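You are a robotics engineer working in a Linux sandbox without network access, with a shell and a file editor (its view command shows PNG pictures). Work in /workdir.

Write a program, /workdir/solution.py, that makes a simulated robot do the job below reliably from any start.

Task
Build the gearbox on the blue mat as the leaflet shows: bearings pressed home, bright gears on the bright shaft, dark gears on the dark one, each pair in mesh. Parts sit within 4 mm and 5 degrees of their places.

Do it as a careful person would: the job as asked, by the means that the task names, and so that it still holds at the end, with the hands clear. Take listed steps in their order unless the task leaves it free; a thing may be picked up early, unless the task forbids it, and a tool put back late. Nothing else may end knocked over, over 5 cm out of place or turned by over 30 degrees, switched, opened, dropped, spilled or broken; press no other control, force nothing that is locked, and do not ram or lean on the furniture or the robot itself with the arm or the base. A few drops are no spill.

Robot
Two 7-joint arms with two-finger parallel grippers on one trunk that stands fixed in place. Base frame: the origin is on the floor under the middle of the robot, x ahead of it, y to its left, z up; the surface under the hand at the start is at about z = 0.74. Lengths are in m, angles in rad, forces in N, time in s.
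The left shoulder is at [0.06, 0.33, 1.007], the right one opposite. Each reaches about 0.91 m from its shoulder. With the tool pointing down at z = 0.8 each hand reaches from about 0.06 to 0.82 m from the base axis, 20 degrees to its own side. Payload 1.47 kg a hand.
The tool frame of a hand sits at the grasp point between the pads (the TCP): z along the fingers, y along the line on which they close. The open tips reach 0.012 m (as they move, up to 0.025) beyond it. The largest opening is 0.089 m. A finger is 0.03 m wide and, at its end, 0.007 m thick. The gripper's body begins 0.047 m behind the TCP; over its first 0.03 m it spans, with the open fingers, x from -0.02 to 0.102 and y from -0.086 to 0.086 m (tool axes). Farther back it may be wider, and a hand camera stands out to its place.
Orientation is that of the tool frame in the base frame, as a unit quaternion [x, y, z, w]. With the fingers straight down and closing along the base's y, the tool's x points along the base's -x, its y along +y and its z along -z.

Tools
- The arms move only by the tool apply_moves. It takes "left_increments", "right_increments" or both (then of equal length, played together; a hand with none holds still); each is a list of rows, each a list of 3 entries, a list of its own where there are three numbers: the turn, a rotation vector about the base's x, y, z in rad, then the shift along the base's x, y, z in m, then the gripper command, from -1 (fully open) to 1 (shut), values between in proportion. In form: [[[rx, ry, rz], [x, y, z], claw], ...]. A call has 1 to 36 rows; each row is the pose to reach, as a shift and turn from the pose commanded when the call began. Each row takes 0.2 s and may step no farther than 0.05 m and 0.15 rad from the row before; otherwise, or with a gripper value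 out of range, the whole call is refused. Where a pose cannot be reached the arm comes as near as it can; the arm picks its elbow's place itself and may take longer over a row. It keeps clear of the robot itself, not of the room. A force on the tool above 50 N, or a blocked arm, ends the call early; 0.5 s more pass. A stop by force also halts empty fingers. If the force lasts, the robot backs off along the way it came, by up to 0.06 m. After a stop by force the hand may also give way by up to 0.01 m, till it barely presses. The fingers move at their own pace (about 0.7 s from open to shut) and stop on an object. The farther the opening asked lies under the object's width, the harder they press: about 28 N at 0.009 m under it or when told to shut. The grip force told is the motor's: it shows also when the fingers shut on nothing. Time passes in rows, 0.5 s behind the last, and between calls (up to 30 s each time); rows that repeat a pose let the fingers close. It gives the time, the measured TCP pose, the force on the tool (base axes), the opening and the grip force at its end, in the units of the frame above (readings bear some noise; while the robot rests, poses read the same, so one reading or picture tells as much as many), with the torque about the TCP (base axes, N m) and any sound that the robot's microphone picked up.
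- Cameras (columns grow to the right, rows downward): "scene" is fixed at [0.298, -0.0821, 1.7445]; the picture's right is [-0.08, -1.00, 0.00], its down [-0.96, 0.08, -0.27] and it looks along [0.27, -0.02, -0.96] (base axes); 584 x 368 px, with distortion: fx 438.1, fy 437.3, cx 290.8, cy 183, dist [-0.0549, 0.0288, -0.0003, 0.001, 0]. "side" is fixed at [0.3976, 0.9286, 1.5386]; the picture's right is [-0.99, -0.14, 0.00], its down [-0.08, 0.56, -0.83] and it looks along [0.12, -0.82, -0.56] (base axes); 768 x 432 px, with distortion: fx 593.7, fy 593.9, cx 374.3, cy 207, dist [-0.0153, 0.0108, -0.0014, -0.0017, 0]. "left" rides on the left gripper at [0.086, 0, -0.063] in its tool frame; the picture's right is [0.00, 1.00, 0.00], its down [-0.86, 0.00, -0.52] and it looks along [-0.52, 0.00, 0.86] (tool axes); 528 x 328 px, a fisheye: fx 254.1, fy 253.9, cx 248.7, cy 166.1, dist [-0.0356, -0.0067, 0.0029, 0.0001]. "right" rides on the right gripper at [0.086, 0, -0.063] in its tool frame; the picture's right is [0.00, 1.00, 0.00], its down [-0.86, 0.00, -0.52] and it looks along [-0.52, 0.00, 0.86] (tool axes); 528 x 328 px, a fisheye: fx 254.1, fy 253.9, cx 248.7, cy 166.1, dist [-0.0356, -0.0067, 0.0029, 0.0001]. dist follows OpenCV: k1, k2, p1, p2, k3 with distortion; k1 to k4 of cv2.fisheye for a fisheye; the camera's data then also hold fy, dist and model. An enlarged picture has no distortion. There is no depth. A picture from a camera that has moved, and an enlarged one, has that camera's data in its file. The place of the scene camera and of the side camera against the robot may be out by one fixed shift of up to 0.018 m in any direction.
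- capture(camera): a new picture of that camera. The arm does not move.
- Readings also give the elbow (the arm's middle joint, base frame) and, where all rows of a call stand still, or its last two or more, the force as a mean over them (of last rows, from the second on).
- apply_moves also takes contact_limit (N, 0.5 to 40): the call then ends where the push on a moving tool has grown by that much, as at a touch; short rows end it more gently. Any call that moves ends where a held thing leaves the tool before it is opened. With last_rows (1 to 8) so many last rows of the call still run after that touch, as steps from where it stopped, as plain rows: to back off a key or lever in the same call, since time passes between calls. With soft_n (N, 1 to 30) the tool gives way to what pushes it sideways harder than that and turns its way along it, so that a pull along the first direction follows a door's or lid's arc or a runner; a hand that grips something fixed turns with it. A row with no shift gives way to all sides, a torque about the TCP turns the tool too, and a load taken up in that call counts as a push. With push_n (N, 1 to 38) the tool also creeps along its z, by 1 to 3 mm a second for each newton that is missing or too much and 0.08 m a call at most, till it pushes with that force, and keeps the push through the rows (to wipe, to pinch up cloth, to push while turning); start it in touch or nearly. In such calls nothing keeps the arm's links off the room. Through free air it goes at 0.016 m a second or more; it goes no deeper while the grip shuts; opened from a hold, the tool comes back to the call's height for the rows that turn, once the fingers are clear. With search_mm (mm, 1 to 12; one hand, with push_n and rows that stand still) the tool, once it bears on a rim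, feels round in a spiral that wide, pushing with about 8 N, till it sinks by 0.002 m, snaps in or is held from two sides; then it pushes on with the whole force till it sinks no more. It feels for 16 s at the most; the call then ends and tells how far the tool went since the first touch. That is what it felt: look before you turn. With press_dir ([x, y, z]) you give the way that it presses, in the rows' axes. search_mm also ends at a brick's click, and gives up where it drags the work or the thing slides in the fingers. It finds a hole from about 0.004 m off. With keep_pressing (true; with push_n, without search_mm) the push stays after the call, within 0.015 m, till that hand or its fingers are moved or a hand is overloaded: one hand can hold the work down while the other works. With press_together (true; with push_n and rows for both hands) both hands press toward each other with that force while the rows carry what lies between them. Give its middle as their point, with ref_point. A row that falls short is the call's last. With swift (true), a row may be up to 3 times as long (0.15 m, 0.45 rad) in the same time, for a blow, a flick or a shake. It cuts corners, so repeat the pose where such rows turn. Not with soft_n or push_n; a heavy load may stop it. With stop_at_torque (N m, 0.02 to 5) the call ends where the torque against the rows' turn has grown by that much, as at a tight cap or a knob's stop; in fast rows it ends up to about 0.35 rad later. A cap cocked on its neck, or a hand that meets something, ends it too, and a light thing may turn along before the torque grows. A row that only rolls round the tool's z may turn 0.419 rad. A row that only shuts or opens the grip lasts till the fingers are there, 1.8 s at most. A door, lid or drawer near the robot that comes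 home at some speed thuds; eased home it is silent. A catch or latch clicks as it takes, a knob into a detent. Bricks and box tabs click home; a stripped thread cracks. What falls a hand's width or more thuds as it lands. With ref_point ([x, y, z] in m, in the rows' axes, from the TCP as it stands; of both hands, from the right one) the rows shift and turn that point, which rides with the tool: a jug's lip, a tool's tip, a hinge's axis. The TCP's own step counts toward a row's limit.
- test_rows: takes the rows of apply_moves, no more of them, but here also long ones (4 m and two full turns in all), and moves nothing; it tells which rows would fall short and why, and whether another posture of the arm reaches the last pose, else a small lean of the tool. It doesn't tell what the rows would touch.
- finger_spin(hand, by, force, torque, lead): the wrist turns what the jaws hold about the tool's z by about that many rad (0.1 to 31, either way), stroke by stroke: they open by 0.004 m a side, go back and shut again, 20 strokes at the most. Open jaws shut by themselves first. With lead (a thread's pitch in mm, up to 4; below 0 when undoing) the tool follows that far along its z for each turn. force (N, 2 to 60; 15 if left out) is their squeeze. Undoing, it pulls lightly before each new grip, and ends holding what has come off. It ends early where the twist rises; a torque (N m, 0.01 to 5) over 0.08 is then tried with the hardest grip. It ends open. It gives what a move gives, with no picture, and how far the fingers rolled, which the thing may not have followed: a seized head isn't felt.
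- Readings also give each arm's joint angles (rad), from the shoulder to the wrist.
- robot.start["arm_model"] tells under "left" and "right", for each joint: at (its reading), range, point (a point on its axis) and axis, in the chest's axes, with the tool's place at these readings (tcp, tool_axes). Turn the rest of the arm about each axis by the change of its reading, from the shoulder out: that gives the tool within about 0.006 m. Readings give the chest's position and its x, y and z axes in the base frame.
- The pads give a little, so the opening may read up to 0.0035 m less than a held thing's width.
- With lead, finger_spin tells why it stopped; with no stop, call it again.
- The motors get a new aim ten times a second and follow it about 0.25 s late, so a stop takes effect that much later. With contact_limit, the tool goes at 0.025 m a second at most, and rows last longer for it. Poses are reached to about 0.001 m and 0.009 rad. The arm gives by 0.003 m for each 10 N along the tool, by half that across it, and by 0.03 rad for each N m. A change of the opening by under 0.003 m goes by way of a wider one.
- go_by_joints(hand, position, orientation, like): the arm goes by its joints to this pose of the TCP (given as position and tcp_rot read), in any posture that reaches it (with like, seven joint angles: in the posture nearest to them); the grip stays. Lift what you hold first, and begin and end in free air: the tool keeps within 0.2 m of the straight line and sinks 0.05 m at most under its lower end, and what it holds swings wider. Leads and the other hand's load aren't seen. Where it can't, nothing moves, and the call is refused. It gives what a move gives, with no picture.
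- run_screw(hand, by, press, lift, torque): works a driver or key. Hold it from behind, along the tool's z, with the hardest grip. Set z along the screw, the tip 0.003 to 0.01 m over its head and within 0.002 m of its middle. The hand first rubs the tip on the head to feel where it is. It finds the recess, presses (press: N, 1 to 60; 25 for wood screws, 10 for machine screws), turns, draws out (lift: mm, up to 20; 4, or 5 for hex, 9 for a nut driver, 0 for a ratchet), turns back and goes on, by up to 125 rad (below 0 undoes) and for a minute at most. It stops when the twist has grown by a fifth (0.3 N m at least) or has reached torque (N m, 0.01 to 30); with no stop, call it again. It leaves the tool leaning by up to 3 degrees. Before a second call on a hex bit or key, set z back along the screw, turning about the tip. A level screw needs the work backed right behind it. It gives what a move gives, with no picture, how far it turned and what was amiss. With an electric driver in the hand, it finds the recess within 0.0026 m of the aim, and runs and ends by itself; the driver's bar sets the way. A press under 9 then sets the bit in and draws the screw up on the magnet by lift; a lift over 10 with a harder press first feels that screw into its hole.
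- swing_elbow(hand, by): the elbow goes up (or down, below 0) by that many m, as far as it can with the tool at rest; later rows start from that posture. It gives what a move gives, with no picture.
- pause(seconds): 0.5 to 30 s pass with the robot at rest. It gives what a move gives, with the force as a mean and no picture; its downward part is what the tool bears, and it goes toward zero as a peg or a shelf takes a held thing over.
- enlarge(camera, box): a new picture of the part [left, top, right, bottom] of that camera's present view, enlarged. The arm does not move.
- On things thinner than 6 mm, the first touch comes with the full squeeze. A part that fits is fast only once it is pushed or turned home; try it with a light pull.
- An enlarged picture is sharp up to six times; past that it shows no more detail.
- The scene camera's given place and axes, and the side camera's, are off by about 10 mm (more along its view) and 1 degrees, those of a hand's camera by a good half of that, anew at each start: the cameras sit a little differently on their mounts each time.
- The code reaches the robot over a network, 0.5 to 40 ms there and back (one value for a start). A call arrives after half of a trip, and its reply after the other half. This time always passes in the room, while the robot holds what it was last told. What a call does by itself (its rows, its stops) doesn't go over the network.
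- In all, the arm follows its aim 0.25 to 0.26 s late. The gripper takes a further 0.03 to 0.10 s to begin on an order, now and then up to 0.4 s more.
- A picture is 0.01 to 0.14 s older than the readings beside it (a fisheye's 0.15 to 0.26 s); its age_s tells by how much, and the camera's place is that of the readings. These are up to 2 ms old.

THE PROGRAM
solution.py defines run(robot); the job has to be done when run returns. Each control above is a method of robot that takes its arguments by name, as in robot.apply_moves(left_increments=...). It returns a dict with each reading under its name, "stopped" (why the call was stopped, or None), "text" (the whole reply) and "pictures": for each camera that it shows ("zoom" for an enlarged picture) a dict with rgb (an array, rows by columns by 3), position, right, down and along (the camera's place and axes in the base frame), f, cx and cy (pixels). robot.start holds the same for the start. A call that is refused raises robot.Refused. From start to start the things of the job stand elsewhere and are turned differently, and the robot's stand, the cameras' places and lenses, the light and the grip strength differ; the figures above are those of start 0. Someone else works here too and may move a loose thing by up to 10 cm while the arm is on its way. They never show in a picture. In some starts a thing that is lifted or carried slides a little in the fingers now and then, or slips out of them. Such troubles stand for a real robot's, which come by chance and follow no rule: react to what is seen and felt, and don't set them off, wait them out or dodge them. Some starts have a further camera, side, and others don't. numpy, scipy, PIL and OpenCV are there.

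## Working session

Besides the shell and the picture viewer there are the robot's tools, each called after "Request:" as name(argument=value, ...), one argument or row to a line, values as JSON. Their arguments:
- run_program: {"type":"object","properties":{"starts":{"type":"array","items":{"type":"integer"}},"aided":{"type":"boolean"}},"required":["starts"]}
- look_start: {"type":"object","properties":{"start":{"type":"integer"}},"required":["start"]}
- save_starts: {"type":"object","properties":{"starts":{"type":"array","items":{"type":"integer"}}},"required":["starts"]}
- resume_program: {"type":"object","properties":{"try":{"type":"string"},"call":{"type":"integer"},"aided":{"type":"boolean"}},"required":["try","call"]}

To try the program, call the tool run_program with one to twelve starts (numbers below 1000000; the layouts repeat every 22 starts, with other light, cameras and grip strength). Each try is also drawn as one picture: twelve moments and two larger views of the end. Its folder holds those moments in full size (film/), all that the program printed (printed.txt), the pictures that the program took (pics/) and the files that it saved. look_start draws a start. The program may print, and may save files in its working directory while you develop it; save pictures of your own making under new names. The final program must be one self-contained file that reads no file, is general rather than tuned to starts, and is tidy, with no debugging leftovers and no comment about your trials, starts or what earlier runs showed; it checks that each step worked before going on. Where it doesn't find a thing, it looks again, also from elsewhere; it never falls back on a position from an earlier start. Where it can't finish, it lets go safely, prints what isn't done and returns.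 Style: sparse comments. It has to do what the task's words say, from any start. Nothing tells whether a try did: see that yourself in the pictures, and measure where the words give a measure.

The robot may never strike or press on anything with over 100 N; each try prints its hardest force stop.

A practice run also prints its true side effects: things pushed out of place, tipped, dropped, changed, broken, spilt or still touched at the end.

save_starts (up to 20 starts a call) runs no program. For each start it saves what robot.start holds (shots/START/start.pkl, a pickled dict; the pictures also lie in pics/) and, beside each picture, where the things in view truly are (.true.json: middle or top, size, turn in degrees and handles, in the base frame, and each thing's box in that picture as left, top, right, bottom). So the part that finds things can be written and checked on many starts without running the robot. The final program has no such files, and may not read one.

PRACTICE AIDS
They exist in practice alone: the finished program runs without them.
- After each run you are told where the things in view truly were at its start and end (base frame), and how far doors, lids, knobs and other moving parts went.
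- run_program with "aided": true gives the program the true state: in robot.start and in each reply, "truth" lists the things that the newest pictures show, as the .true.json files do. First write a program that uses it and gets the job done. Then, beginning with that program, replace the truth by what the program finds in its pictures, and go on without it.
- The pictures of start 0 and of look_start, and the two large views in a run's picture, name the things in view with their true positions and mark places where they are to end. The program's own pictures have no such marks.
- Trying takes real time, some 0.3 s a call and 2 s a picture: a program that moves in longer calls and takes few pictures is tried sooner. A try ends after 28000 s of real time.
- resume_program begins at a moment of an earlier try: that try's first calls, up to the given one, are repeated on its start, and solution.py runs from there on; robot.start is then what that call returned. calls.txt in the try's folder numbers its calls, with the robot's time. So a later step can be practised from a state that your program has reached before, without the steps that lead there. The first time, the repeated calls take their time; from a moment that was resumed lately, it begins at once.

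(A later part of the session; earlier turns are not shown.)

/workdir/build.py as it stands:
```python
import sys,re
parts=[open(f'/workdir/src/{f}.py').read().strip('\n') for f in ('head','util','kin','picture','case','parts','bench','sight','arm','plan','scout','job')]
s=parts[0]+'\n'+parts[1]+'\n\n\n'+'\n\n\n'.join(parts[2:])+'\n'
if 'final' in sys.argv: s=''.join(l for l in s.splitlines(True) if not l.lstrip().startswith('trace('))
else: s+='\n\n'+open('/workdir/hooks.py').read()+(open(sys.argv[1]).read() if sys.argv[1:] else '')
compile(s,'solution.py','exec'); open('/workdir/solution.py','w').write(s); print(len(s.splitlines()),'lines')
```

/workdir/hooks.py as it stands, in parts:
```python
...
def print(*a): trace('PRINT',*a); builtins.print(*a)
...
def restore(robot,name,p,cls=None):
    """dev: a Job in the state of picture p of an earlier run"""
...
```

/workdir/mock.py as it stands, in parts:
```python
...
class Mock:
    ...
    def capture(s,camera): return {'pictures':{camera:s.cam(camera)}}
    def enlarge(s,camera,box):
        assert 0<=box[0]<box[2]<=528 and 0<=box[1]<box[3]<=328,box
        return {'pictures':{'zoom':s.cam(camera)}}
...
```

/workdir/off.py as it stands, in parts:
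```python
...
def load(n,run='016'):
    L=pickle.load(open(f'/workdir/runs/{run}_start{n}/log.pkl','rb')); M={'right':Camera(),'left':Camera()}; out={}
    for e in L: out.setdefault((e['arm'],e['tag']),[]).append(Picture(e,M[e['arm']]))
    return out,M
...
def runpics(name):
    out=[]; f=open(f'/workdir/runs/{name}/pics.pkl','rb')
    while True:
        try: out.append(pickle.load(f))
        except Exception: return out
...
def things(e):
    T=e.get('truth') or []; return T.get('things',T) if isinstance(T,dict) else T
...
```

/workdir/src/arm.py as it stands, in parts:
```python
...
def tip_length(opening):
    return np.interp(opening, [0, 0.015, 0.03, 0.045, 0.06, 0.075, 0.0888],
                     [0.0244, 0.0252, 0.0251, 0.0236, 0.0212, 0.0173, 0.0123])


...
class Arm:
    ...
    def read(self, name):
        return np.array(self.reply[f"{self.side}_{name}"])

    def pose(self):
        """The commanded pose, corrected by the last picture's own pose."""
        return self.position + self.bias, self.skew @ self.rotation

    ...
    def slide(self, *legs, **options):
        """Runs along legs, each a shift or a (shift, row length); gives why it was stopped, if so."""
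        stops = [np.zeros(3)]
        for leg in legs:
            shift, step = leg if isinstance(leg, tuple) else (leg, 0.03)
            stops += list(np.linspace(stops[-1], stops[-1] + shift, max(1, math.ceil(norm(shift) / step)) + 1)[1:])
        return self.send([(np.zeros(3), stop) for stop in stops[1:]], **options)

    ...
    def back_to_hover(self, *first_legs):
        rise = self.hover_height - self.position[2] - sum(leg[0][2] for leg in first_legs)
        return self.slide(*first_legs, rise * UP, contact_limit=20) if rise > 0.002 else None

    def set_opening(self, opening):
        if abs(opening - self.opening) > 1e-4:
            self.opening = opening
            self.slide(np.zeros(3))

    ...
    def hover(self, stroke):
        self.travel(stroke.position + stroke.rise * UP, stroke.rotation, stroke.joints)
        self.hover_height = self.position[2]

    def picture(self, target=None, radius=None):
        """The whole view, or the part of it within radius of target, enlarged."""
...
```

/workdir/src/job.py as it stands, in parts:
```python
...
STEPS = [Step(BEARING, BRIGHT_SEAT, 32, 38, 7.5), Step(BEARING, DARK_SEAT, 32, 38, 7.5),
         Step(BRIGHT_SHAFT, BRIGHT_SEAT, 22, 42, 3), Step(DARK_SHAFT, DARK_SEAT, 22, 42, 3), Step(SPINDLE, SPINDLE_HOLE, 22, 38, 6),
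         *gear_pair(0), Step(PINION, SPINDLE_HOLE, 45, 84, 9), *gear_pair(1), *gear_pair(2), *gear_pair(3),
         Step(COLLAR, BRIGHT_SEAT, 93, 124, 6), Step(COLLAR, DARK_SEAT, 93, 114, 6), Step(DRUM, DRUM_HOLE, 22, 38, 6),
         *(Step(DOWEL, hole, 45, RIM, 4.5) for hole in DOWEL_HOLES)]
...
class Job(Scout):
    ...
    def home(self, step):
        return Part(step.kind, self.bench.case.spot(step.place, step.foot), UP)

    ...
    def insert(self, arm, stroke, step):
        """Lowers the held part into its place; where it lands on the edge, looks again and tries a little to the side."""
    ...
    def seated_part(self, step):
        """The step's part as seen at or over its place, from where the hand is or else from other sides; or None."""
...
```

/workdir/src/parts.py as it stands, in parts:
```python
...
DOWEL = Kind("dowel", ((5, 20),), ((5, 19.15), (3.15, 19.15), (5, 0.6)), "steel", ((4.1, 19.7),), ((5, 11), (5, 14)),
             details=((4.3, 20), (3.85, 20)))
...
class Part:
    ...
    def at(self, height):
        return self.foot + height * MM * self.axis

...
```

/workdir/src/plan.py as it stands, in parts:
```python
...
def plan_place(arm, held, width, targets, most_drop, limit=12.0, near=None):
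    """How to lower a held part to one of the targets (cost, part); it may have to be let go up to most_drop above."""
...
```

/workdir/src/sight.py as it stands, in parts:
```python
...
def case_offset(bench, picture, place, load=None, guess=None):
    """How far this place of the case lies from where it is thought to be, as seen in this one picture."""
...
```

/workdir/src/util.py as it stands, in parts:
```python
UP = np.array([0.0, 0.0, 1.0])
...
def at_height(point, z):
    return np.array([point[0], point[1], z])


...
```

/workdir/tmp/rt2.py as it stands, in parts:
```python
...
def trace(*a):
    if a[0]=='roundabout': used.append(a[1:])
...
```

```bash
cd /workdir; for f in runs/03[3-9]_start*/log.txt runs/040_start*/log.txt; do echo $f $(grep -E "pressed" $f | sed -E 's/.*pressed //; s/heard[^a-z]*//g' | awk '{printf "| %s f%s n%d ", $1, $0~/\[/ ? substr($0, index($0,"["), index($0,"]")-index($0,"[")+1) : "", gsub(/snap/,"snap")}' | cut -c1-260); done; cat tmp/x_slip.py
```

```text
runs/033_start0/log.txt | -5.60 f[-3. -1.8 7.7] n1 | -4.08 f[-2.9 -1.2 8.3] n2
runs/033_start10/log.txt | -3.37 f[-5.9 -2. 11.1] n1 | -3.73 f[-1.9 -1.5 10. ] n2
runs/033_start11/log.txt | -5.59 f[-0.8 -0.6 6.4] n1 | -3.65 f[-0.2 -1. -0.5] n2
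runs/033_start14/log.txt | -4.17 f[-3.7 -3. 9.3] n1 | -4.15 f[-2.8 -1.5 9.6] n2
runs/033_start21/log.txt | -3.94 f[-4. -1.4 9.5] n1 | -3.83 f[-4.6 -2.6 10.6] n2
runs/033_start4/log.txt | -4.62 f[-1.7 1.3 6.4] n1 | -4.35 f[-3.7 -1.8 7.8] n2
runs/033_start5/log.txt | -3.59 f[-3.9 -1.6 9.2] n1 | -5.16 f[-2.6 -1. 5.3] n2
runs/034_start10/log.txt
runs/034_start11/log.txt
runs/034_start20/log.txt
runs/034_start21/log.txt
runs/034_start3/log.txt
runs/035_start10/log.txt
runs/035_start20/log.txt
runs/035_start21/log.txt
runs/035_start3/log.txt
runs/036_start106/log.txt
runs/036_start11/log.txt
runs/036_start20/log.txt
runs/036_start21/log.txt
runs/036_start3/log.txt
runs/037_start1101/log.txt | -4.46 f[-4.5 -1.9 9.7] n1 | -3.80 f[-3.9 -0.2 9.2] n2
runs/037_start1102/log.txt | -4.42 f[-4.8 -2.1 10.6] n1 | -4.61 f[-6.9 -1.6 10.9] n2
runs/037_start1103/log.txt | -4.45 f[-5.6 -1.2 8.9] n1 | -4.31 f[-1.4 -0.4 7.7] n2
runs/037_start1106/log.txt | -3.87 f[-2. -0.4 8.9] n1 | -4.19 f[-5.5 -0.7 9.4] n2
runs/037_start1107/log.txt | -3.31 f[-6.7 -1.3 10.5] n1 | -4.32 f[-2.4 -1.2 9.9] n2
runs/037_start1108/log.txt | -3.43 f[-5.1 -2.5 11.6] n1 | -3.39 f[-0.8 0.4 0.9] n2
runs/037_start1118/log.txt | -3.84 f[-5.8 -2.5 10.6] n1 | -4.04 f[-5.4 -0.6 8.7] n2
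runs/039_start2211/log.txt
runs/040_start1109/log.txt | -10.13 f[0.7 0.7 0.3] n0 | -4.04 f[-4.6 -1.4 9.3] n1 | -4.47 f[-4.8 -3. 10.6] n2
runs/040_start1110/log.txt | -4.37 f[-5.3 -1. 10.7] n1 | -4.00 f[-5.4 -1.3 11.6] n2
runs/040_start1113/log.txt | -2.32 f[-0.2 -0.4 1.6] n1 | -3.93 f[-4.8 -2. 11.2] n2
runs/040_start1114/log.txt | -2.29 f[-4.6 -1.1 10.3] n0 | -1.98 f[-4.9 -2.4 11.3] n0 | -2.55 f[-2.8 -0.4 10.2] n0 | -2.35 f[-3.2 -1.3 8.7] n0
runs/040_start1115/log.txt | -6.13 f[ 0.6 -0.1 2.6] n0 | -2.69 f[-2.3 -1.7 8.3] n0 | -2.86 f[-2.8 -0.9 9.4] n0 | -3.01 f[-4.9 -2.4 10.3] n0 | -3.31 f[-5.6 -1.5 10. ] n0
runs/040_start1116/log.txt | -4.06 f[-5.1 -2.1 10.1] n1 | -3.68 f[-5.6 -1.5 11.7] n2 | -15.42 f[0. 0.2 0.3] n2
_rng=np.random.default_rng(int(time.time()*1e3)%2**31); _D={'armed':False}
def _follow(self,route,position,rotation):
    self.hover_height=0.0
    stages=route if self.held is None else self.eased(route); k=None
    if self.held is not None and _D['armed']:
        _D['armed']=False; k=int(len(stages)*_rng.random()**0.6)
    for i,joints in enumerate(stages):
        self.go(joints,(position,rotation) if i==len(stages)-1 else None)
        if i==k:
            op=self.opening; trace('DROP',self.load(),i,len(stages))
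            self.set_opening(self.width+0.006); self.slide(np.zeros(3),np.zeros(3)); self.set_opening(op)
            raise Trouble('dropped on purpose')
Arm.follow=_follow
def _build(self):
    self.survey(); bad=[]
    while self.todo:
        st=self.todo[0]; _D['armed']=_rng.random()<0.6
        if not any(st.place is b or st.place==b for b in bad):
            try: self.fit(st)
            except Trouble as t:
                print('FAILED',t); bad.append(st.place); self.lost.clear()
                T=_S.get('truth'); trace('FAILED',st.kind.name)
        self.todo.pop(0); self.secure_bearings()
Job.build=_build
```

```bash
cd /workdir; cat > tmp/x_press.py <<'EOF'
def run(robot):
    try:
        job=restore(robot,'040_start1115',41); job.right.held=None
        b=job.bench; arm=job.right
        arm.hover_height=arm.position[2]
        for step in (STEPS[1],STEPS[0]):
            part=job.home(step); top=part.at(10)
            tips = Part(DOWEL, np.array([0, 0, tip_length(0) + 0.002]), -UP)
            stroke = plan_place(arm, tips, 0.0, [(0, Part(DOWEL, top, UP))], 0, near=arm.rotation)
            arm.set_opening(0.0); arm.hover(stroke)
            shift = stroke.position + case_offset(b, arm.picture(top, 0.085), top) - arm.pose()[0]
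            arm.slide(at_height(shift, 0), (shift[2] + 0.004) * UP, contact_limit=8)
            for f in (14,18,22,26,30,36):
                arm.slide((-0.02*UP,0.002),contact_limit=f)
                trace('press',f,(arm.read("position")[2] - stroke.position[2]) * 1e3, arm.read("ft_force"), arm.reply['text'][:600])
                arm.slide((stroke.position[2]+0.004-arm.position[2])*UP)
            arm.back_to_hover()
            job.seated_part(step)
    except Exception: trace('EXC',traceback.format_exc()); builtins.print(traceback.format_exc()[-600:])
EOF
python build.py tmp/x_press.py; sed -n 128,142p runs/040_start1115/calls.txt | cut -c1-200
```

```text
2438 lines
128 243.3 s enlarge
129 245.3 s apply_moves
130 245.7 s enlarge
131 247.8 s apply_moves
132 248.8 s apply_moves
133 251.3 s apply_moves
134 251.7 s enlarge
135 253.2 s apply_moves
136 254.1 s go_by_joints
137 254.5 s enlarge
138 257.1 s apply_moves
139 259.1 s apply_moves
140 262.0 s apply_moves
141 262.3 s enlarge
142 263.4 s go_by_joints
```

Request:
resume_program(
  try="040_start1115",
  call=134,
)

```text
start 1115: the program ran to its end; ended at 306 s after 37 calls; force stops 0; side effects: none; picture: runs/041_start1115/film.png
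truly, at the start (base frame, m): long bright shaft middle [0.788, -0.204, 0.796], turned -90.0 degrees; dark shaft middle [0.788, -0.25, 0.791], turned -90.0 degrees; short yellow-plated spindle middle [0.756, -0.427, 0.771], turned -117.0 degrees; shift drum middle [0.627, -0.314, 0.782], turned 61.0 degrees; bronze thrust collar middle [0.509, -0.119, 0.744], turned 63.0 degrees; hollow dowel middle [0.68, -0.269, 0.75], turned 85.0 degrees; bronze thrust collar middle [0.584, -0.194, 0.744], turned 69.0 degrees; hollow dowel middle [0.693, -0.218, 0.75], turned -135.0 degrees; bright red-ringed gear middle [0.574, -0.06, 0.746], turned 69.0 degrees; dark red-ringed gear middle [0.439, 0.207, 0.746], turned -73.0 degrees; bright yellow-ringed gear middle [0.463, 0.101, 0.746], turned 143.0 degrees; dark yellow-ringed gear middle [0.585, 0.201, 0.746], turned 29.0 degrees; bright green-ringed gear middle [0.736, 0.255, 0.746], turned 60.0 degrees; dark green-ringed gear middle [0.689, 0.054, 0.746], turned -175.0 degrees; bright blue-ringed gear middle [0.569, 0.11, 0.746], turned 81.0 degrees; dark blue-ringed gear middle [0.746, 0.171, 0.746], turned 29.0 degrees
truly, at the end (base frame, m): long bright shaft middle [0.788, -0.204, 0.796], turned -90.0 degrees; dark shaft middle [0.788, -0.25, 0.791], turned -90.0 degrees; short yellow-plated spindle middle [0.756, -0.427, 0.771], turned -117.0 degrees; shift drum middle [0.627, -0.314, 0.782], turned 61.0 degrees; bronze thrust collar middle [0.509, -0.119, 0.744], turned 63.0 degrees; hollow dowel middle [0.68, -0.269, 0.75], turned 85.0 degrees; bronze thrust collar middle [0.584, -0.194, 0.744], turned 69.0 degrees; bright red-ringed gear middle [0.574, -0.06, 0.746], turned 69.0 degrees; dark red-ringed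 gear middle [0.439, 0.207, 0.746], turned -73.0 degrees; bright yellow-ringed gear middle [0.463, 0.101, 0.746], turned 143.0 degrees; dark yellow-ringed gear middle [0.585, 0.201, 0.746], turned 29.0 degrees; bright green-ringed gear middle [0.736, 0.255, 0.746], turned 60.0 degrees; dark green-ringed gear middle [0.689, 0.054, 0.746], turned -175.0 degrees; bright blue-ringed gear middle [0.569, 0.11, 0.746], turned 81.0 degrees; dark blue-ringed gear middle [0.746, 0.171, 0.746], turned 29.0 degrees; white-ringed kick pinion middle [0.478, 0.017, 0.746], turned 143.0 degrees
```

```bash
cd /workdir; cut -c1-700 runs/041_start1115/log.txt
```

```text
255s #3 p1 case offset [ 0.43  0.45  0.8  -1.31] 168 0.93
260s #5 p1 press 14 -2.26 [-0.1 -0.3  0.7] time: 260.0 | left_position: [0.2999, 0.4499, 1.05] | left_tcp_rot: [-0.479, 0.878, 0.0, -0.002] | left_ft_force: [-0.8, 0.1, 0.0] | left_torque: [-0.02, 0.01, 0.01] | left_grip_width: 0.0 | left_grasp_force: 16.3 | left_joint angles: [-0.4, -0.73, -0.044, 2.417, -0.03, 1.457, -2.573] | left_elbow: [-0.0844, 0.2705, 1.2586] | right_position: [0.6545, -0.1189, 0.8064] | right_tcp_rot: [-0.067, 0.998, 0.0, -0.001] | right_ft_force: [-0.1, -0.3, 0.7] | right_torque: [0.02, -0.02, 0.01] | right_grip_width: 0.0002 | right_grasp_force: 15.7 | right_joint angles: [0.319, 0.723, 0.028, 1.478, -0.021, 0.942, -2.922] | right_elbow: [0
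263s #7 p1 press 18 -2.26 [-0.2  0.   0.2] time: 263.3 | left_position: [0.2999, 0.4499, 1.05] | left_tcp_rot: [-0.479, 0.878, 0.0, -0.002] | left_ft_force: [-0.2, 0.0, 0.0] | left_torque: [-0.04, 0.0, -0.02] | left_grip_width: 0.0 | left_grasp_force: 16.3 | left_joint angles: [-0.4, -0.73, -0.044, 2.417, -0.03, 1.457, -2.573] | left_elbow: [-0.0844, 0.2705, 1.2586] | right_position: [0.6547, -0.1188, 0.8064] | right_tcp_rot: [-0.067, 0.998, 0.0, -0.001] | right_ft_force: [-0.2, 0.0, 0.2] | right_torque: [0.01, -0.02, -0.01] | right_grip_width: 0.0002 | right_grasp_force: 15.3 | right_joint angles: [0.314, 0.723, 0.035, 1.478, -0.026, 0.944, -2.918] | right_elbow: [0
267s #9 p1 press 22 -2.16 [-0.7 -0.1  1.3] time: 266.7 | left_position: [0.2998, 0.4499, 1.05] | left_tcp_rot: [-0.479, 0.878, 0.0, -0.002] | left_ft_force: [0.1, 0.5, -0.2] | left_torque: [0.0, -0.04, -0.01] | left_grip_width: 0.0 | left_grasp_force: 16.0 | left_joint angles: [-0.4, -0.73, -0.044, 2.417, -0.03, 1.457, -2.573] | left_elbow: [-0.0844, 0.2705, 1.2586] | right_position: [0.6558, -0.1187, 0.8065] | right_tcp_rot: [-0.067, 0.998, 0.0, -0.001] | right_ft_force: [-0.7, -0.1, 1.3] | right_torque: [-0.02, 0.0, 0.03] | right_grip_width: 0.0002 | right_grasp_force: 15.6 | right_joint angles: [0.309, 0.726, 0.042, 1.471, -0.033, 0.946, -2.916] | right_elbow: [0.
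270s #11 p1 press 26 -2.26 [-10.6  -3.5  20.5] time: 270.0 | left_position: [0.2996, 0.4499, 1.0503] | left_tcp_rot: [-0.479, 0.878, 0.0, -0.002] | left_ft_force: [-0.2, 0.0, -0.3] | left_torque: [0.0, 0.02, 0.01] | left_grip_width: 0.0 | left_grasp_force: 16.2 | left_joint angles: [-0.4, -0.73, -0.044, 2.417, -0.03, 1.457, -2.573] | left_elbow: [-0.0844, 0.2705, 1.2586] | right_position: [0.6551, -0.1186, 0.8064] | right_tcp_rot: [-0.067, 0.998, 0.001, 0.0] | right_ft_force: [-10.6, -3.5, 20.5] | right_torque: [-0.1, 0.3, 0.01] | right_grip_width: 0.0002 | right_grasp_force: 14.4 | right_joint angles: [0.305, 0.724, 0.047, 1.477, -0.037, 0.941, -2.915] | right_elbow: [0
273s #13 p1 press 30 -2.36 [-9.5 -3.1 19.5] time: 273.2 | left_position: [0.2994, 0.4499, 1.0502] | left_tcp_rot: [-0.479, 0.878, 0.0, -0.002] | left_ft_force: [-0.7, -0.4, -0.3] | left_torque: [0.0, -0.04, 0.0] | left_grip_width: 0.0 | left_grasp_force: 16.1 | left_joint angles: [-0.4, -0.73, -0.044, 2.417, -0.03, 1.457, -2.573] | left_elbow: [-0.0844, 0.2705, 1.2586] | right_position: [0.6554, -0.1193, 0.8063] | right_tcp_rot: [-0.067, 0.998, 0.0, 0.0] | right_ft_force: [-9.5, -3.1, 19.5] | right_torque: [-0.13, 0.29, 0.0] | right_grip_width: 0.0002 | right_grasp_force: 14.0 | right_joint angles: [0.3, 0.726, 0.054, 1.475, -0.042, 0.942, -2.911] | right_elbow: [0.28
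276s #15 p1 press 36 -2.36 [-12.8  -6.6  21.9] time: 276.5 | left_position: [0.2992, 0.4498, 1.0502] | left_tcp_rot: [-0.479, 0.878, 0.0, -0.002] | left_ft_force: [-0.5, -0.4, 0.3] | left_torque: [-0.01, 0.0, 0.01] | left_grip_width: 0.0 | left_grasp_force: 16.4 | left_joint angles: [-0.4, -0.73, -0.044, 2.417, -0.03, 1.457, -2.573] | left_elbow: [-0.0844, 0.2705, 1.2586] | right_position: [0.6549, -0.1195, 0.8063] | right_tcp_rot: [-0.067, 0.998, 0.0, -0.001] | right_ft_force: [-12.8, -6.6, 21.9] | right_torque: [-0.12, 0.33, 0.0] | right_grip_width: 0.0002 | right_grasp_force: 14.5 | right_joint angles: [0.295, 0.726, 0.061, 1.473, -0.049, 0.946, -2.906] | right_elbow:
280s #18 p2 case offset [ 0.15  0.32  0.16 -1.02] 168 0.93
280s #18 p2 above bearing@[ 654.1 -120.   778.6] s0.83x1 [-0.66 -0.08  1.3 ]
281s #20 p3 case offset [ 0.61 -0.04  0.38 -0.85] 127 0.93
286s #22 p3 press 14 -2.36 [ 0.5 -0.2  0.7] time: 286.4 | left_position: [0.2997, 0.4501, 1.0501] | left_tcp_rot: [-0.479, 0.878, 0.0, -0.002] | left_ft_force: [0.2, 0.0, 0.4] | left_torque: [0.01, -0.01, 0.02] | left_grip_width: 0.0 | left_grasp_force: 16.0 | left_joint angles: [-0.4, -0.73, -0.044, 2.417, -0.03, 1.457, -2.573] | left_elbow: [-0.0844, 0.2705, 1.2586] | right_position: [0.6543, -0.0796, 0.8063] | right_tcp_rot: [-0.066, 0.998, 0.0, -0.001] | right_ft_force: [0.5, -0.2, 0.7] | right_torque: [-0.01, 0.02, -0.02] | right_grip_width: 0.0002 | right_grasp_force: 16.1 | right_joint angles: [0.361, 0.771, 0.051, 1.393, -0.042, 0.981, -2.854] | right_elbow: [
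290s #24 p3 press 18 -2.16 [0.9 0.2 0.5] time: 289.8 | left_position: [0.2997, 0.4501, 1.0501] | left_tcp_rot: [-0.479, 0.878, 0.0, -0.002] | left_ft_force: [-0.6, -0.3, 0.0] | left_torque: [0.03, -0.02, -0.02] | left_grip_width: 0.0 | left_grasp_force: 16.6 | left_joint angles: [-0.4, -0.73, -0.044, 2.417, -0.03, 1.457, -2.573] | left_elbow: [-0.0844, 0.2705, 1.2586] | right_position: [0.6554, -0.0796, 0.8065] | right_tcp_rot: [-0.067, 0.998, 0.0, -0.001] | right_ft_force: [0.9, 0.2, 0.5] | right_torque: [0.0, 0.0, 0.0] | right_grip_width: 0.0002 | right_grasp_force: 16.4 | right_joint angles: [0.356, 0.777, 0.058, 1.384, -0.047, 0.984, -2.852] | right_elbow: [0.2
293s #26 p3 press 22 -2.46 [ 0.4 -0.6  0.5] time: 293.2 | left_position: [0.2997, 0.4501, 1.0501] | left_tcp_rot: [-0.479, 0.878, 0.0, -0.002] | left_ft_force: [-0.5, -0.6, 0.2] | left_torque: [0.01, -0.01, 0.01] | left_grip_width: 0.0 | left_grasp_force: 15.7 | left_joint angles: [-0.4, -0.73, -0.044, 2.417, -0.03, 1.457, -2.573] | left_elbow: [-0.0844, 0.2705, 1.2586] | right_position: [0.6554, -0.08, 0.8062] | right_tcp_rot: [-0.067, 0.998, 0.0, -0.001] | right_ft_force: [0.4, -0.6, 0.5] | right_torque: [0.0, -0.02, -0.02] | right_grip_width: 0.0002 | right_grasp_force: 15.9 | right_joint angles: [0.351, 0.777, 0.065, 1.386, -0.054, 0.983, -2.848] | right_elbow: [0
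296s #28 p3 press 26 -2.36 [-9.2 -3.9 19.2] time: 296.5 | left_position: [0.2992, 0.4499, 1.0502] | left_tcp_rot: [-0.479, 0.878, 0.0, -0.002] | left_ft_force: [0.4, 0.5, -0.2] | left_torque: [0.01, -0.01, 0.0] | left_grip_width: 0.0 | left_grasp_force: 16.5 | left_joint angles: [-0.4, -0.73, -0.044, 2.417, -0.03, 1.457, -2.573] | left_elbow: [-0.0844, 0.2705, 1.2586] | right_position: [0.6551, -0.0779, 0.8063] | right_tcp_rot: [-0.067, 0.998, 0.0, 0.0] | right_ft_force: [-9.2, -3.9, 19.2] | right_torque: [-0.12, 0.28, 0.04] | right_grip_width: 0.0002 | right_grasp_force: 14.5 | right_joint angles: [0.351, 0.778, 0.07, 1.384, -0.059, 0.981, -2.843] | right_elbow: [0.2
300s #30 p3 press 30 -2.36 [-11.4  -5.9  19.6] time: 299.7 | left_position: [0.2994, 0.45, 1.0502] | left_tcp_rot: [-0.479, 0.878, 0.0, -0.002] | left_ft_force: [-0.5, -0.1, -0.4] | left_torque: [-0.02, 0.01, 0.0] | left_grip_width: 0.0 | left_grasp_force: 15.6 | left_joint angles: [-0.4, -0.73, -0.044, 2.417, -0.03, 1.457, -2.573] | left_elbow: [-0.0844, 0.2705, 1.2586] | right_position: [0.6547, -0.0799, 0.8063] | right_tcp_rot: [-0.066, 0.998, 0.0, -0.001] | right_ft_force: [-11.4, -5.9, 19.6] | right_torque: [-0.12, 0.31, -0.02] | right_grip_width: 0.0002 | right_grasp_force: 14.1 | right_joint angles: [0.342, 0.777, 0.077, 1.386, -0.065, 0.983, -2.841] | right_elbow
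303s #32 p3 press 36 -2.46 [-10.6  -4.7  20.7] time: 303.0 | left_position: [0.2993, 0.45, 1.05] | left_tcp_rot: [-0.479, 0.878, 0.0, -0.002] | left_ft_force: [0.3, 0.0, 0.4] | left_torque: [0.02, 0.0, 0.01] | left_grip_width: 0.0 | left_grasp_force: 15.8 | left_joint angles: [-0.4, -0.73, -0.044, 2.417, -0.03, 1.457, -2.573] | left_elbow: [-0.0844, 0.2705, 1.2586] | right_position: [0.6549, -0.0793, 0.8062] | right_tcp_rot: [-0.066, 0.998, 0.0, -0.001] | right_ft_force: [-10.6, -4.7, 20.7] | right_torque: [-0.17, 0.27, -0.03] | right_grip_width: 0.0002 | right_grasp_force: 14.3 | right_joint angles: [0.337, 0.778, 0.084, 1.386, -0.07, 0.983, -2.838] | right_elbow: [0.28
306s #35 p4 case offset [ 0.53  0.19  0.03 -0.67] 128 0.95
306s #35 p4 above bearing@[653.8 -80.3 778.4] s0.83x1 [-0.6  -0.15  1.1 ]
```

```bash
cd /workdir; for r in 037_start1101 037_start1102 037_start1108 040_start1113 040_start1110 040_start1109; do echo == $r; grep -E "above bearing|pressed|snap|pop" runs/$r/log.txt | cut -c1-150 | head -12; done; ls runs/040_start1115; cat runs/040_start1115/printed.txt | head
```

```text
== 037_start1101
147s #69 p27 above bearing@[ 603.8 -129.9  779.3] s0.88x1 [-0.24  0.41  2.09]
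155s #74 p28   > apply_moves  ['heard: snap']
155s #74 p28 pressed -4.46 [-4.5 -1.9  9.7] heard: snap
158s #76 p29 above bearing@[ 603.8 -129.7  778. ] s0.87x1 [-0.22  0.54  0.84]
220s #115 p38 above bearing@[ 604.  -169.9  778.8] s0.69x1 [-0.26  0.13  1.63]
228s #120 p39   > apply_moves  ['heard: snap']
228s #120 p39 pressed -3.80 [-3.9 -0.2  9.2] heard: snapheard: snap
231s #122 p40 above bearing@[ 603.9 -170.2  777.7] s0.74x1 [-0.31 -0.24  0.52]
676s #402 p108   > apply_moves stopped in row 9 (right hand): the force on the tool changed by as much as was asked; the commanded pose now l ['heard:
678s #403 p108   > apply_moves  ['heard: snap']
== 037_start1102
124s #60 p22 above bearing@[ 603.3 -129.9  779.5] s0.89x1 [-0.34  0.59  2.08]
132s #65 p23   > apply_moves  ['heard: snap']
132s #65 p23 pressed -4.42 [-4.8 -2.1 10.6] heard: snap
134s #67 p24 above bearing@[ 603.4 -129.9  778.3] s0.86x1 [-0.25  0.59  0.88]
169s #90 p30 above bearing@[ 603.1 -170.4  779.4] s0.68x1 [-0.37 -0.15  1.98]
176s #95 p31   > apply_moves  ['heard: snap']
176s #95 p31 pressed -4.61 [-6.9 -1.6 10.9] heard: snapheard: snap
179s #97 p32 above bearing@[ 603.3 -170.5  777.9] s0.67x1 [-0.18 -0.25  0.47]
== 037_start1108
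186s #77 p31 above bearing@[ 603.8 -129.9  778.3] s0.88x1 [0.04 0.2  1.36]
193s #82 p32   > apply_moves  ['heard: snap']
193s #82 p32 pressed -3.43 [-5.1 -2.5 11.6] heard: snap
196s #84 p33 above bearing@[ 603.7 -130.   777. ] s0.87x1 [-0.04  0.17  0.06]
228s #110 p41 above bearing@[ 603.7 -169.6  778.3] s0.84x1 [-0.12  0.3   1.32]
235s #115 p42   > apply_moves stopped in row 7 (right hand): the force on the tool changed by as much as was asked; the commanded pose now l ['heard: 
235s #115 p42 pressed -3.39 [-0.8  0.4  0.9] heard: snapheard: snap
238s #117 p43 above bearing@[ 603.7 -169.6  777.1] s0.83x1 [-0.13  0.25  0.14]
== 040_start1113
152s #74 p25 above bearing@[ 603.9 -130.2  777.3] s0.66x1 [-0.19  0.2   0.03]
160s #79 p26   > apply_moves stopped in row 7 (right hand): the force on the tool changed by as much as was asked; the commanded pose now l ['heard: s
160s #79 p26 pressed -2.32 [-0.2 -0.4  1.6] heard: snap
162s #81 p27 above bearing@[ 604.  -130.3  777.2] s0.86x1 [-0.07  0.04 -0.12]
217s #121 p39 above bearing@[ 604.1 -169.8  778.7] s0.87x1 [-0.28  0.33  1.44]
224s #126 p40   > apply_moves  ['heard: snap']
224s #126 p40 pressed -3.93 [-4.8 -2.  11.2] heard: snapheard: snap
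227s #128 p41 above bearing@[ 604.2 -169.9  777.4] s0.85x1 [-0.17  0.25  0.15]
== 040_start1110
162s #68 p23 above bearing@[ 602.6 -129.8  779.2] s0.89x1 [-0.39  0.6   2.09]
169s #73 p24   > apply_moves  ['heard: snap']
169s #73 p24 pressed -4.37 [-5.3 -1.  10.7] heard: snap
172s #75 p25 above bearing@[ 602.8 -129.8  777.9] s0.87x1 [-0.2   0.55  0.86]
216s #101 p31 above bearing@[ 602.4 -170.2  778.8] s0.76x1 [-0.45 -0.03  1.71]
224s #106 p32   > apply_moves  ['heard: snap']
224s #106 p32 pressed -4.00 [-5.4 -1.3 11.6] heard: snapheard: snap
227s #108 p33 above bearing@[ 602.1 -170.   778.2] s0.85x1 [-0.76  0.09  1.13]
== 040_start1109
175s #68 p24 above bearing@[602.6 -78.7 786.3] s0.59x1 [-0.79  0.67  9.18]
183s #73 p25 pressed -10.13 [0.7 0.7 0.3] 
186s #75 p26 above bearing@[602.8 -78.7 779.1] s0.89x1 [-0.53  0.62  1.99]
192s #79 p27   > apply_moves  ['heard: snap']
192s #79 p27 pressed -4.04 [-4.6 -1.4  9.3] heard: snap
195s #81 p28 above bearing@[603.  -78.9 777.9] s0.85x1 [-0.33  0.45  0.77]
239s #105 p32 above bearing@[ 603.4 -118.9  779.4] s0.27x1 [-0.02  0.17  2.28]
242s #107 p33 above bearing@[ 603.5 -119.1  778.6] s0.23x1 [ 0.11 -0.04  1.44]
245s #109 p34 above bearing@[ 603.5 -118.9  781.5] s0.08x1 [0.12 0.15 4.33]
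314s #140 p47 above bearing@[ 603.8 -118.6  779.2] s0.84x1 [0.36 0.47 2.02]
321s #145 p48   > apply_moves  ['heard: snap']
321s #145 p48 pressed -4.47 [-4.8 -3.  10.6] heard: snapheard: snap
calls.txt
film
film.png
log.txt
pics
pics.pkl
printed.txt
solution.py
The bearing: dropped on purpose.
The bearing: dropped on purpose.
The bearing: it does not sit down.
The bearing: there is no room to take hold of it.
The bearing: there is no room to take hold of it.
The bearing: it was not found.
The bearing: there is no room to take hold of it.
The bearing: there is no room to take hold of it.
The bearing: it was not found.
FAILED the bearing could not be fitted
```

```bash
cd /workdir; cat off.py; ls shots; python - <<'EOF'
import json,glob
for s in (1114%22,1115%22,0):
    for f in glob.glob(f'shots/{s}/pics/*scene.true.json')+glob.glob(f'shots/{s}/*scene.true.json'):
        d=json.load(open(f)); T=d.get('things',d) if isinstance(d,dict) else d
        print(s,[ (t['name'],t.get('size')) for t in T if 'bear' in t['name'] or 'case' in t['name']])
EOF
```

```text
import pickle,sys,glob,json
from PIL import Image
ns=globals()
for f in ('head','util','kin','picture','case','parts','bench','sight','arm','plan','scout','job'):
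    try: exec(compile(open(f'/workdir/src/{f}.py').read(),f'src/{f}.py','exec'),ns)
    except FileNotFoundError: pass
np.set_printoptions(precision=2,suppress=True,linewidth=200,legacy='1.25')
from dev import grid
def load(n,run='016'):
    L=pickle.load(open(f'/workdir/runs/{run}_start{n}/log.pkl','rb')); M={'right':Camera(),'left':Camera()}; out={}
    for e in L: out.setdefault((e['arm'],e['tag']),[]).append(Picture(e,M[e['arm']]))
    return out,M
def cal(n):
    P,M=load(n); c=pickle.load(open(f'/workdir/tmp/cal{n}.pkl','rb')); M['right'].mount=c[0]; M['left'].mount=c[1]; case=Frame(c[2]-[0,0,.054,0])
    fl=case.lay(*circle(np.array([35,-48,FLOOR]),12))[0]
    for a in M: M[a].grey=np.median(np.concatenate([e.sample(e.smooth,e.project(fl)) for e in P[a,'case']]),0)
    return P,case
def bench_for(n,B=None):
    P,c=cal(n); B=B or Bench(); B.set_case(c); B.rack=Frame(pickle.load(open(f'/workdir/tmp/rack{n}.pkl','rb'))); B.loose=[]; B.fitted=[]; return P,B
def rgbplan(p,middle,span,step):
    px=p.project(square_grid(np.array(middle),span,step)); return (np.clip(p.sample(p.smooth,px)**2,0,255)*p.shows(px)[...,None]).astype(np.uint8)
def draw(p,pts,im=None,col=(255,0,255)):
    im=p.rgb.copy() if im is None else im
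    for q in p.project(pts):
        if p.shows(q,1): im[int(round(q[1])),int(round(q[0]))]=col
    return im
def truth(n):
    T={}
    for f in glob.glob(f'/workdir/shots/{n%22}/pics/*.true.json'):
        for t in json.load(open(f))['things']: T[t['name'],tuple(np.round(t['centre'],2))]=t
    return list(T.values())
STARTS=(0,1,9,14,15,29)
def short(g): return g.kind.name.replace('bright','b').replace('dark','d').replace(' gear','').replace(' ','')+('' if g.upright else '~')
def crop(B,p,part,txt,half=None,n=180,known=None):
    q=p.project(part.centre); s=(half or max(part.kind.height*0.6,part.kind.radius*1.5))*MM*p.focus[0]/norm(p.eye-part.centre); h=n//2; k=h/s
    im=cv2.warpAffine(p.rgb,np.array([[k,0,h-k*q[0]],[0,k,h-k*q[1]]]),(n,n),flags=cv2.INTER_CUBIC)
    sh=seen_outline(B,part,p,known); pts=vis(part,p) if sh is None else sh[0]
    for u in (p.project(pts)-q)*k+h:
        if (0<u).all() and (u<n-1).all(): im[int(round(u[1])),int(round(u[0]))]=(255,0,255)
    cv2.putText(im,txt,(2,12),0,0.4,(255,255,0)); return im
KIND={k.name:k for k in KIT}
def runpics(name):
    out=[]; f=open(f'/workdir/runs/{name}/pics.pkl','rb')
    while True:
        try: out.append(pickle.load(f))
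        except Exception: return out
_B=None
def state(e):
    """bench, picture, held for a pics.pkl entry"""
    global _B
    _B=_B or Bench(); B=_B
    B.case,B.mat,B.leaflet,B.rack=[None if f is None else Frame(f) for f in e['frames']]
    mk=lambda t: Part(KIND[t[0]],t[1],t[2],t[3])
    B.loose=[mk(t) for t in e['loose']]; B.fitted=[mk(t) for t in e['fitted']]; B.surveyed=True
    c=Camera(); c.mount,c.grey=e['mount'],e['grey']
    p=Picture(dict(e,rgb=cv2.imdecode(e['jpg'],1)),c,e['opening'])
    return B,p,(mk(e['held']) if e['held'] else None)
def vis(g,p):
    a,_,s=g.outline(p.eye); return a[s>=0]
def things(e):
    T=e.get('truth') or []; return T.get('things',T) if isinstance(T,dict) else T
def trace(*a): pass
0
1
10
11
12
13
14
15
16
17
18
19
2
20
21
3
4
5
6
7
8
9
14 []
15 []
0 []
```

```bash
cd /workdir; cat > tmp/bt.py <<'EOF'
import sys; sys.path.insert(0,'/workdir')
from off import *
for r in sys.argv[1:]:
    E=runpics(r); print('==',r,len(E)); seen=None
    for i,e in enumerate(E[:160]):
        T=[t for t in things(e) if 'bearing' in t['name']]
        s=[(t['name'][:8],tuple(np.round(np.array(t['centre'])*1e3).astype(int)),t.get('tilt'),t.get('upside_down')) for t in T]
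        if T and s!=seen: print(i+1,s); seen=s
    for e in E:
        T=[t for t in things(e) if 'bearing' in t['name']]
        if T: print(T[0]); break
EOF
timeout 500 python tmp/bt.py 040_start1114 040_start1115 040_start1109 2>&1 | cut -c1-420 | head -90; sed -n 22,128p runs/040_start1114/log.txt | grep -E "plan|DROP|PRINT|heard" | cut -c1-200
```

```text
== 040_start1114 370
== 040_start1115 341
== 040_start1109 252
101s #41 p17 plan bearing@[ 732.9 -104.8  745. ] s0.85x5 right c1.3 [c0.5 yaw3.67 p-0.00 o38 d0.0] [c0.8 yaw5.10 p-0.00 o32 d3.0] held[ 4.  0. 30.] p0.00 out[0. 0.] to [ 605. -129.  772.] t0.00
140s #51 p19 DROP bearing@[ 603.9 -129.6  825.3] 2 3
143s #54 p19 PRINT The bearing: dropped on purpose.
153s #61 p22 PRINT The bearing: it is not at its place.
192s #77 p30 plan bearing@[ 616.6 -134.1  782.4] s0.81x3 right c2.1 [c0.1 yaw4.54 p0.02 o38 d0.0] [c0.0 yaw4.58 p-0.00 o32 d0.0] held[ 0.  0. 30.] p0.00 out[0. 0.] to [ 470. -124.  740.] t0.00
228s #85 p32 replanned [c0.0 yaw4.58 p-0.00 o32 d0.0] bearing@[ 469.9 -125.   745. ]
242s #95 p34 plan bearing@[ 487.5 -187.3  745. ] s0.76x8 right c0.8 [c0.1 yaw4.58 p-0.00 o38 d0.0] [c0.7 yaw5.10 p-0.00 o32 d3.0] held[ 4.  0. 30.] p0.00 out[0. 0.] to [ 605. -129.  772.] t0.00
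267s #106 p36 PRINT The bearing: the right arm was stopped on its way: stopped (right hand): the held thing left the tool; the commanded pose is now the measured one.
326s #129 p47 plan bearing@[ 469.8 -125.6  744.4] s0.85x3 right c2.1 [c0.1 yaw5.98 p0.04 o38 d0.0] [c0.0 yaw6.02 p-0.00 o32 d0.0] held[ 0.  0. 30.] p0.00 out[0. 0.] to [ 470. -196.  740.] t0.00
360s #135 p48 PRINT The bearing: the fingers did not close on it.
371s #142 p51 plan bearing~@[ 574.5 -154.6  791.9]ax[ 0.76 -0.26  0.6 ] s0.75x3 right c3.1 [c1.7 yaw5.96 p-0.67 o38 d0.0] [c1.4 yaw2.49 p0.25 o32 d7.5] held[-10.   0.  30.] p0.25 out[3. 0.] to [ 605. 
417s #154 p54 replanned None None
417s #154 p54 PRINT The bearing: it sits badly in the fingers.
418s #156 p55 replanned [c0.8 yaw3.40 p0.29 o32 d4.5] bearing@[ 469.9 -200.1  745. ]
432s #167 p57 plan bearing@[ 467.3 -199.4  745. ] s0.65x3 right c0.9 [c0.1 yaw3.27 p-0.00 o38 d0.0] [c0.8 yaw5.10 p-0.00 o32 d3.0] held[ 4.  0. 30.] p0.00 out[3. 0.] to [ 605. -129.  772.] t0.00
492s #204 p69 plan bearing@[ 438.9 -202.4  745. ] s0.89x2 right c0.4 [c0.0 yaw6.15 p-0.00 o38 d0.0] [c0.4 yaw5.37 p-0.00 o32 d3.0] held[ 0.  0. 30.] p0.00 out[0. 0.] to [ 605. -169.  772.] t0.00
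```

```bash
cd /workdir; cat > tmp/x_t.py <<'EOF'
def run(robot):
    r=robot.capture(camera='right'); T=r.get('truth'); T=T.get('things',T) if isinstance(T,dict) else T
    for t in T:
        if 'bear' in t['name']: trace(t)
    r=robot.enlarge(camera='right',box=[150,100,350,300]); T=r.get('truth'); T=T.get('things',T) if isinstance(T,dict) else T
    for t in T: trace(t)
EOF
python build.py tmp/x_t.py
```

```text
2425 lines
```

Request:
resume_program(
  try="040_start1115",
  call=134,
  aided=true,
)

```text
start 1115: the program ran to its end; ended at 252 s after 2 calls; force stops 0; side effects: none; picture: runs/042_start1115/film.png
truly, at the start (base frame, m): long bright shaft middle [0.788, -0.204, 0.796], turned -90.0 degrees; dark shaft middle [0.788, -0.25, 0.791], turned -90.0 degrees; short yellow-plated spindle middle [0.756, -0.427, 0.771], turned -117.0 degrees; shift drum middle [0.627, -0.314, 0.782], turned 61.0 degrees; bronze thrust collar middle [0.509, -0.119, 0.744], turned 63.0 degrees; hollow dowel middle [0.68, -0.269, 0.75], turned 85.0 degrees; bronze thrust collar middle [0.584, -0.194, 0.744], turned 69.0 degrees; hollow dowel middle [0.693, -0.218, 0.75], turned -135.0 degrees; bright red-ringed gear middle [0.574, -0.06, 0.746], turned 69.0 degrees; dark red-ringed gear middle [0.439, 0.207, 0.746], turned -73.0 degrees; bright yellow-ringed gear middle [0.463, 0.101, 0.746], turned 143.0 degrees; dark yellow-ringed gear middle [0.585, 0.201, 0.746], turned 29.0 degrees; bright green-ringed gear middle [0.736, 0.255, 0.746], turned 60.0 degrees; dark green-ringed gear middle [0.689, 0.054, 0.746], turned -175.0 degrees; bright blue-ringed gear middle [0.569, 0.11, 0.746], turned 81.0 degrees; dark blue-ringed gear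 middle [0.746, 0.171, 0.746], turned 29.0 degrees
truly, at the end (base frame, m): long bright shaft middle [0.788, -0.204, 0.796], turned -90.0 degrees; dark shaft middle [0.788, -0.25, 0.791], turned -90.0 degrees; short yellow-plated spindle middle [0.756, -0.427, 0.771], turned -117.0 degrees; shift drum middle [0.627, -0.314, 0.782], turned 61.0 degrees; bronze thrust collar middle [0.509, -0.119, 0.744], turned 63.0 degrees; hollow dowel middle [0.68, -0.269, 0.75], turned 85.0 degrees; bronze thrust collar middle [0.584, -0.194, 0.744], turned 69.0 degrees; hollow dowel middle [0.693, -0.218, 0.75], turned -135.0 degrees; bright red-ringed gear middle [0.574, -0.06, 0.746], turned 69.0 degrees; dark red-ringed gear middle [0.439, 0.207, 0.746], turned -73.0 degrees; bright yellow-ringed gear middle [0.463, 0.101, 0.746], turned 143.0 degrees; dark yellow-ringed gear middle [0.585, 0.201, 0.746], turned 29.0 degrees; bright green-ringed gear middle [0.736, 0.255, 0.746], turned 60.0 degrees; dark green-ringed gear middle [0.689, 0.054, 0.746], turned -175.0 degrees; bright blue-ringed gear middle [0.569, 0.11, 0.746], turned 81.0 degrees; dark blue-ringed gear middle [0.746, 0.171, 0.746], turned 29.0 degrees
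```

```bash
cd /workdir; cut -c1-600 runs/042_start1115/log.txt; ls runs/042_start1115/pics
```

```text
0s #0 p0 {'name': 'long bright shaft', 'centre': [0.788, -0.204, 0.796], 'size': [0.018, 0.018, 0.102], 'yaw': -90.0, 'tilt': 0, 'foot_top_z': [0.745, 0.847]}
0s #0 p0 {'name': 'dark shaft', 'centre': [0.788, -0.25, 0.791], 'size': [0.018, 0.018, 0.092], 'yaw': -90.0, 'tilt': 0, 'foot_top_z': [0.745, 0.837]}
0s #0 p0 {'name': 'short yellow-plated spindle', 'centre': [0.756, -0.427, 0.771], 'size': [0.018, 0.018, 0.062], 'yaw': -117.0, 'tilt': 0, 'foot_top_z': [0.74, 0.801]}
0s #0 p0 {'name': 'shift drum', 'centre': [0.627, -0.314, 0.782], 'size': [0.032, 0.031, 0.084], 'yaw': 61.0, 'tilt': 0, 'foot_top_z': [0.74, 0.824]}
0s #0 p0 {'name': 'bronze thrust collar', 'centre': [0.509, -0.119, 0.744], 'size': [0.022, 0.022, 0.009], 'yaw': 63.0, 'tilt': 0, 'foot_top_z': [0.74, 0.749]}
0s #0 p0 {'name': 'hollow dowel', 'centre': [0.68, -0.269, 0.75], 'size': [0.01, 0.01, 0.02], 'yaw': 85.0, 'tilt': 0, 'foot_top_z': [0.74, 0.76]}
0s #0 p0 {'name': 'bronze thrust collar', 'centre': [0.584, -0.194, 0.744], 'size': [0.022, 0.022, 0.009], 'yaw': 69.0, 'tilt': 0, 'foot_top_z': [0.74, 0.749]}
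0s #0 p0 {'name': 'hollow dowel', 'centre': [0.693, -0.218, 0.75], 'size': [0.01, 0.01, 0.02], 'yaw': -135.0, 'tilt': 0, 'foot_top_z': [0.74, 0.76]}
0s #0 p0 {'name': 'bright red-ringed gear', 'centre': [0.574, -0.06, 0.746], 'size': [0.026, 0.027, 0.012], 'yaw': 69.0, 'tilt': 0, 'foot_top_z': [0.74, 0.752]}
0s #0 p0 {'name': 'dark red-ringed gear', 'centre': [0.439, 0.207, 0.746], 'size': [0.059, 0.059, 0.012], 'yaw': -73.0, 'tilt': 0, 'foot_top_z': [0.74, 0.752]}
0s #0 p0 {'name': 'bright yellow-ringed gear', 'centre': [0.463, 0.101, 0.746], 'size': [0.034, 0.034, 0.012], 'yaw': 143.0, 'tilt': 0, 'foot_top_z': [0.74, 0.752]}
0s #0 p0 {'name': 'dark yellow-ringed gear', 'centre': [0.585, 0.201, 0.746], 'size': [0.052, 0.052, 0.012], 'yaw': 29.0, 'tilt': 0, 'foot_top_z': [0.74, 0.752]}
0s #0 p0 {'name': 'bright green-ringed gear', 'centre': [0.736, 0.255, 0.746], 'size': [0.039, 0.039, 0.012], 'yaw': 60.0, 'tilt': 0, 'foot_top_z': [0.74, 0.752]}
0s #0 p0 {'name': 'dark green-ringed gear', 'centre': [0.689, 0.054, 0.746], 'size': [0.046, 0.046, 0.012], 'yaw': -175.0, 'tilt': 0, 'foot_top_z': [0.74, 0.752]}
0s #0 p0 {'name': 'bright blue-ringed gear', 'centre': [0.569, 0.11, 0.746], 'size': [0.044, 0.045, 0.012], 'yaw': 81.0, 'tilt': 0, 'foot_top_z': [0.74, 0.752]}
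0s #0 p0 {'name': 'dark blue-ringed gear', 'centre': [0.746, 0.171, 0.746], 'size': [0.041, 0.041, 0.012], 'yaw': 29.0, 'tilt': 0, 'foot_top_z': [0.74, 0.752]}
162_zoom.json
162_zoom.png
163_right.json
163_right.png
164_zoom.json
164_zoom.png
```

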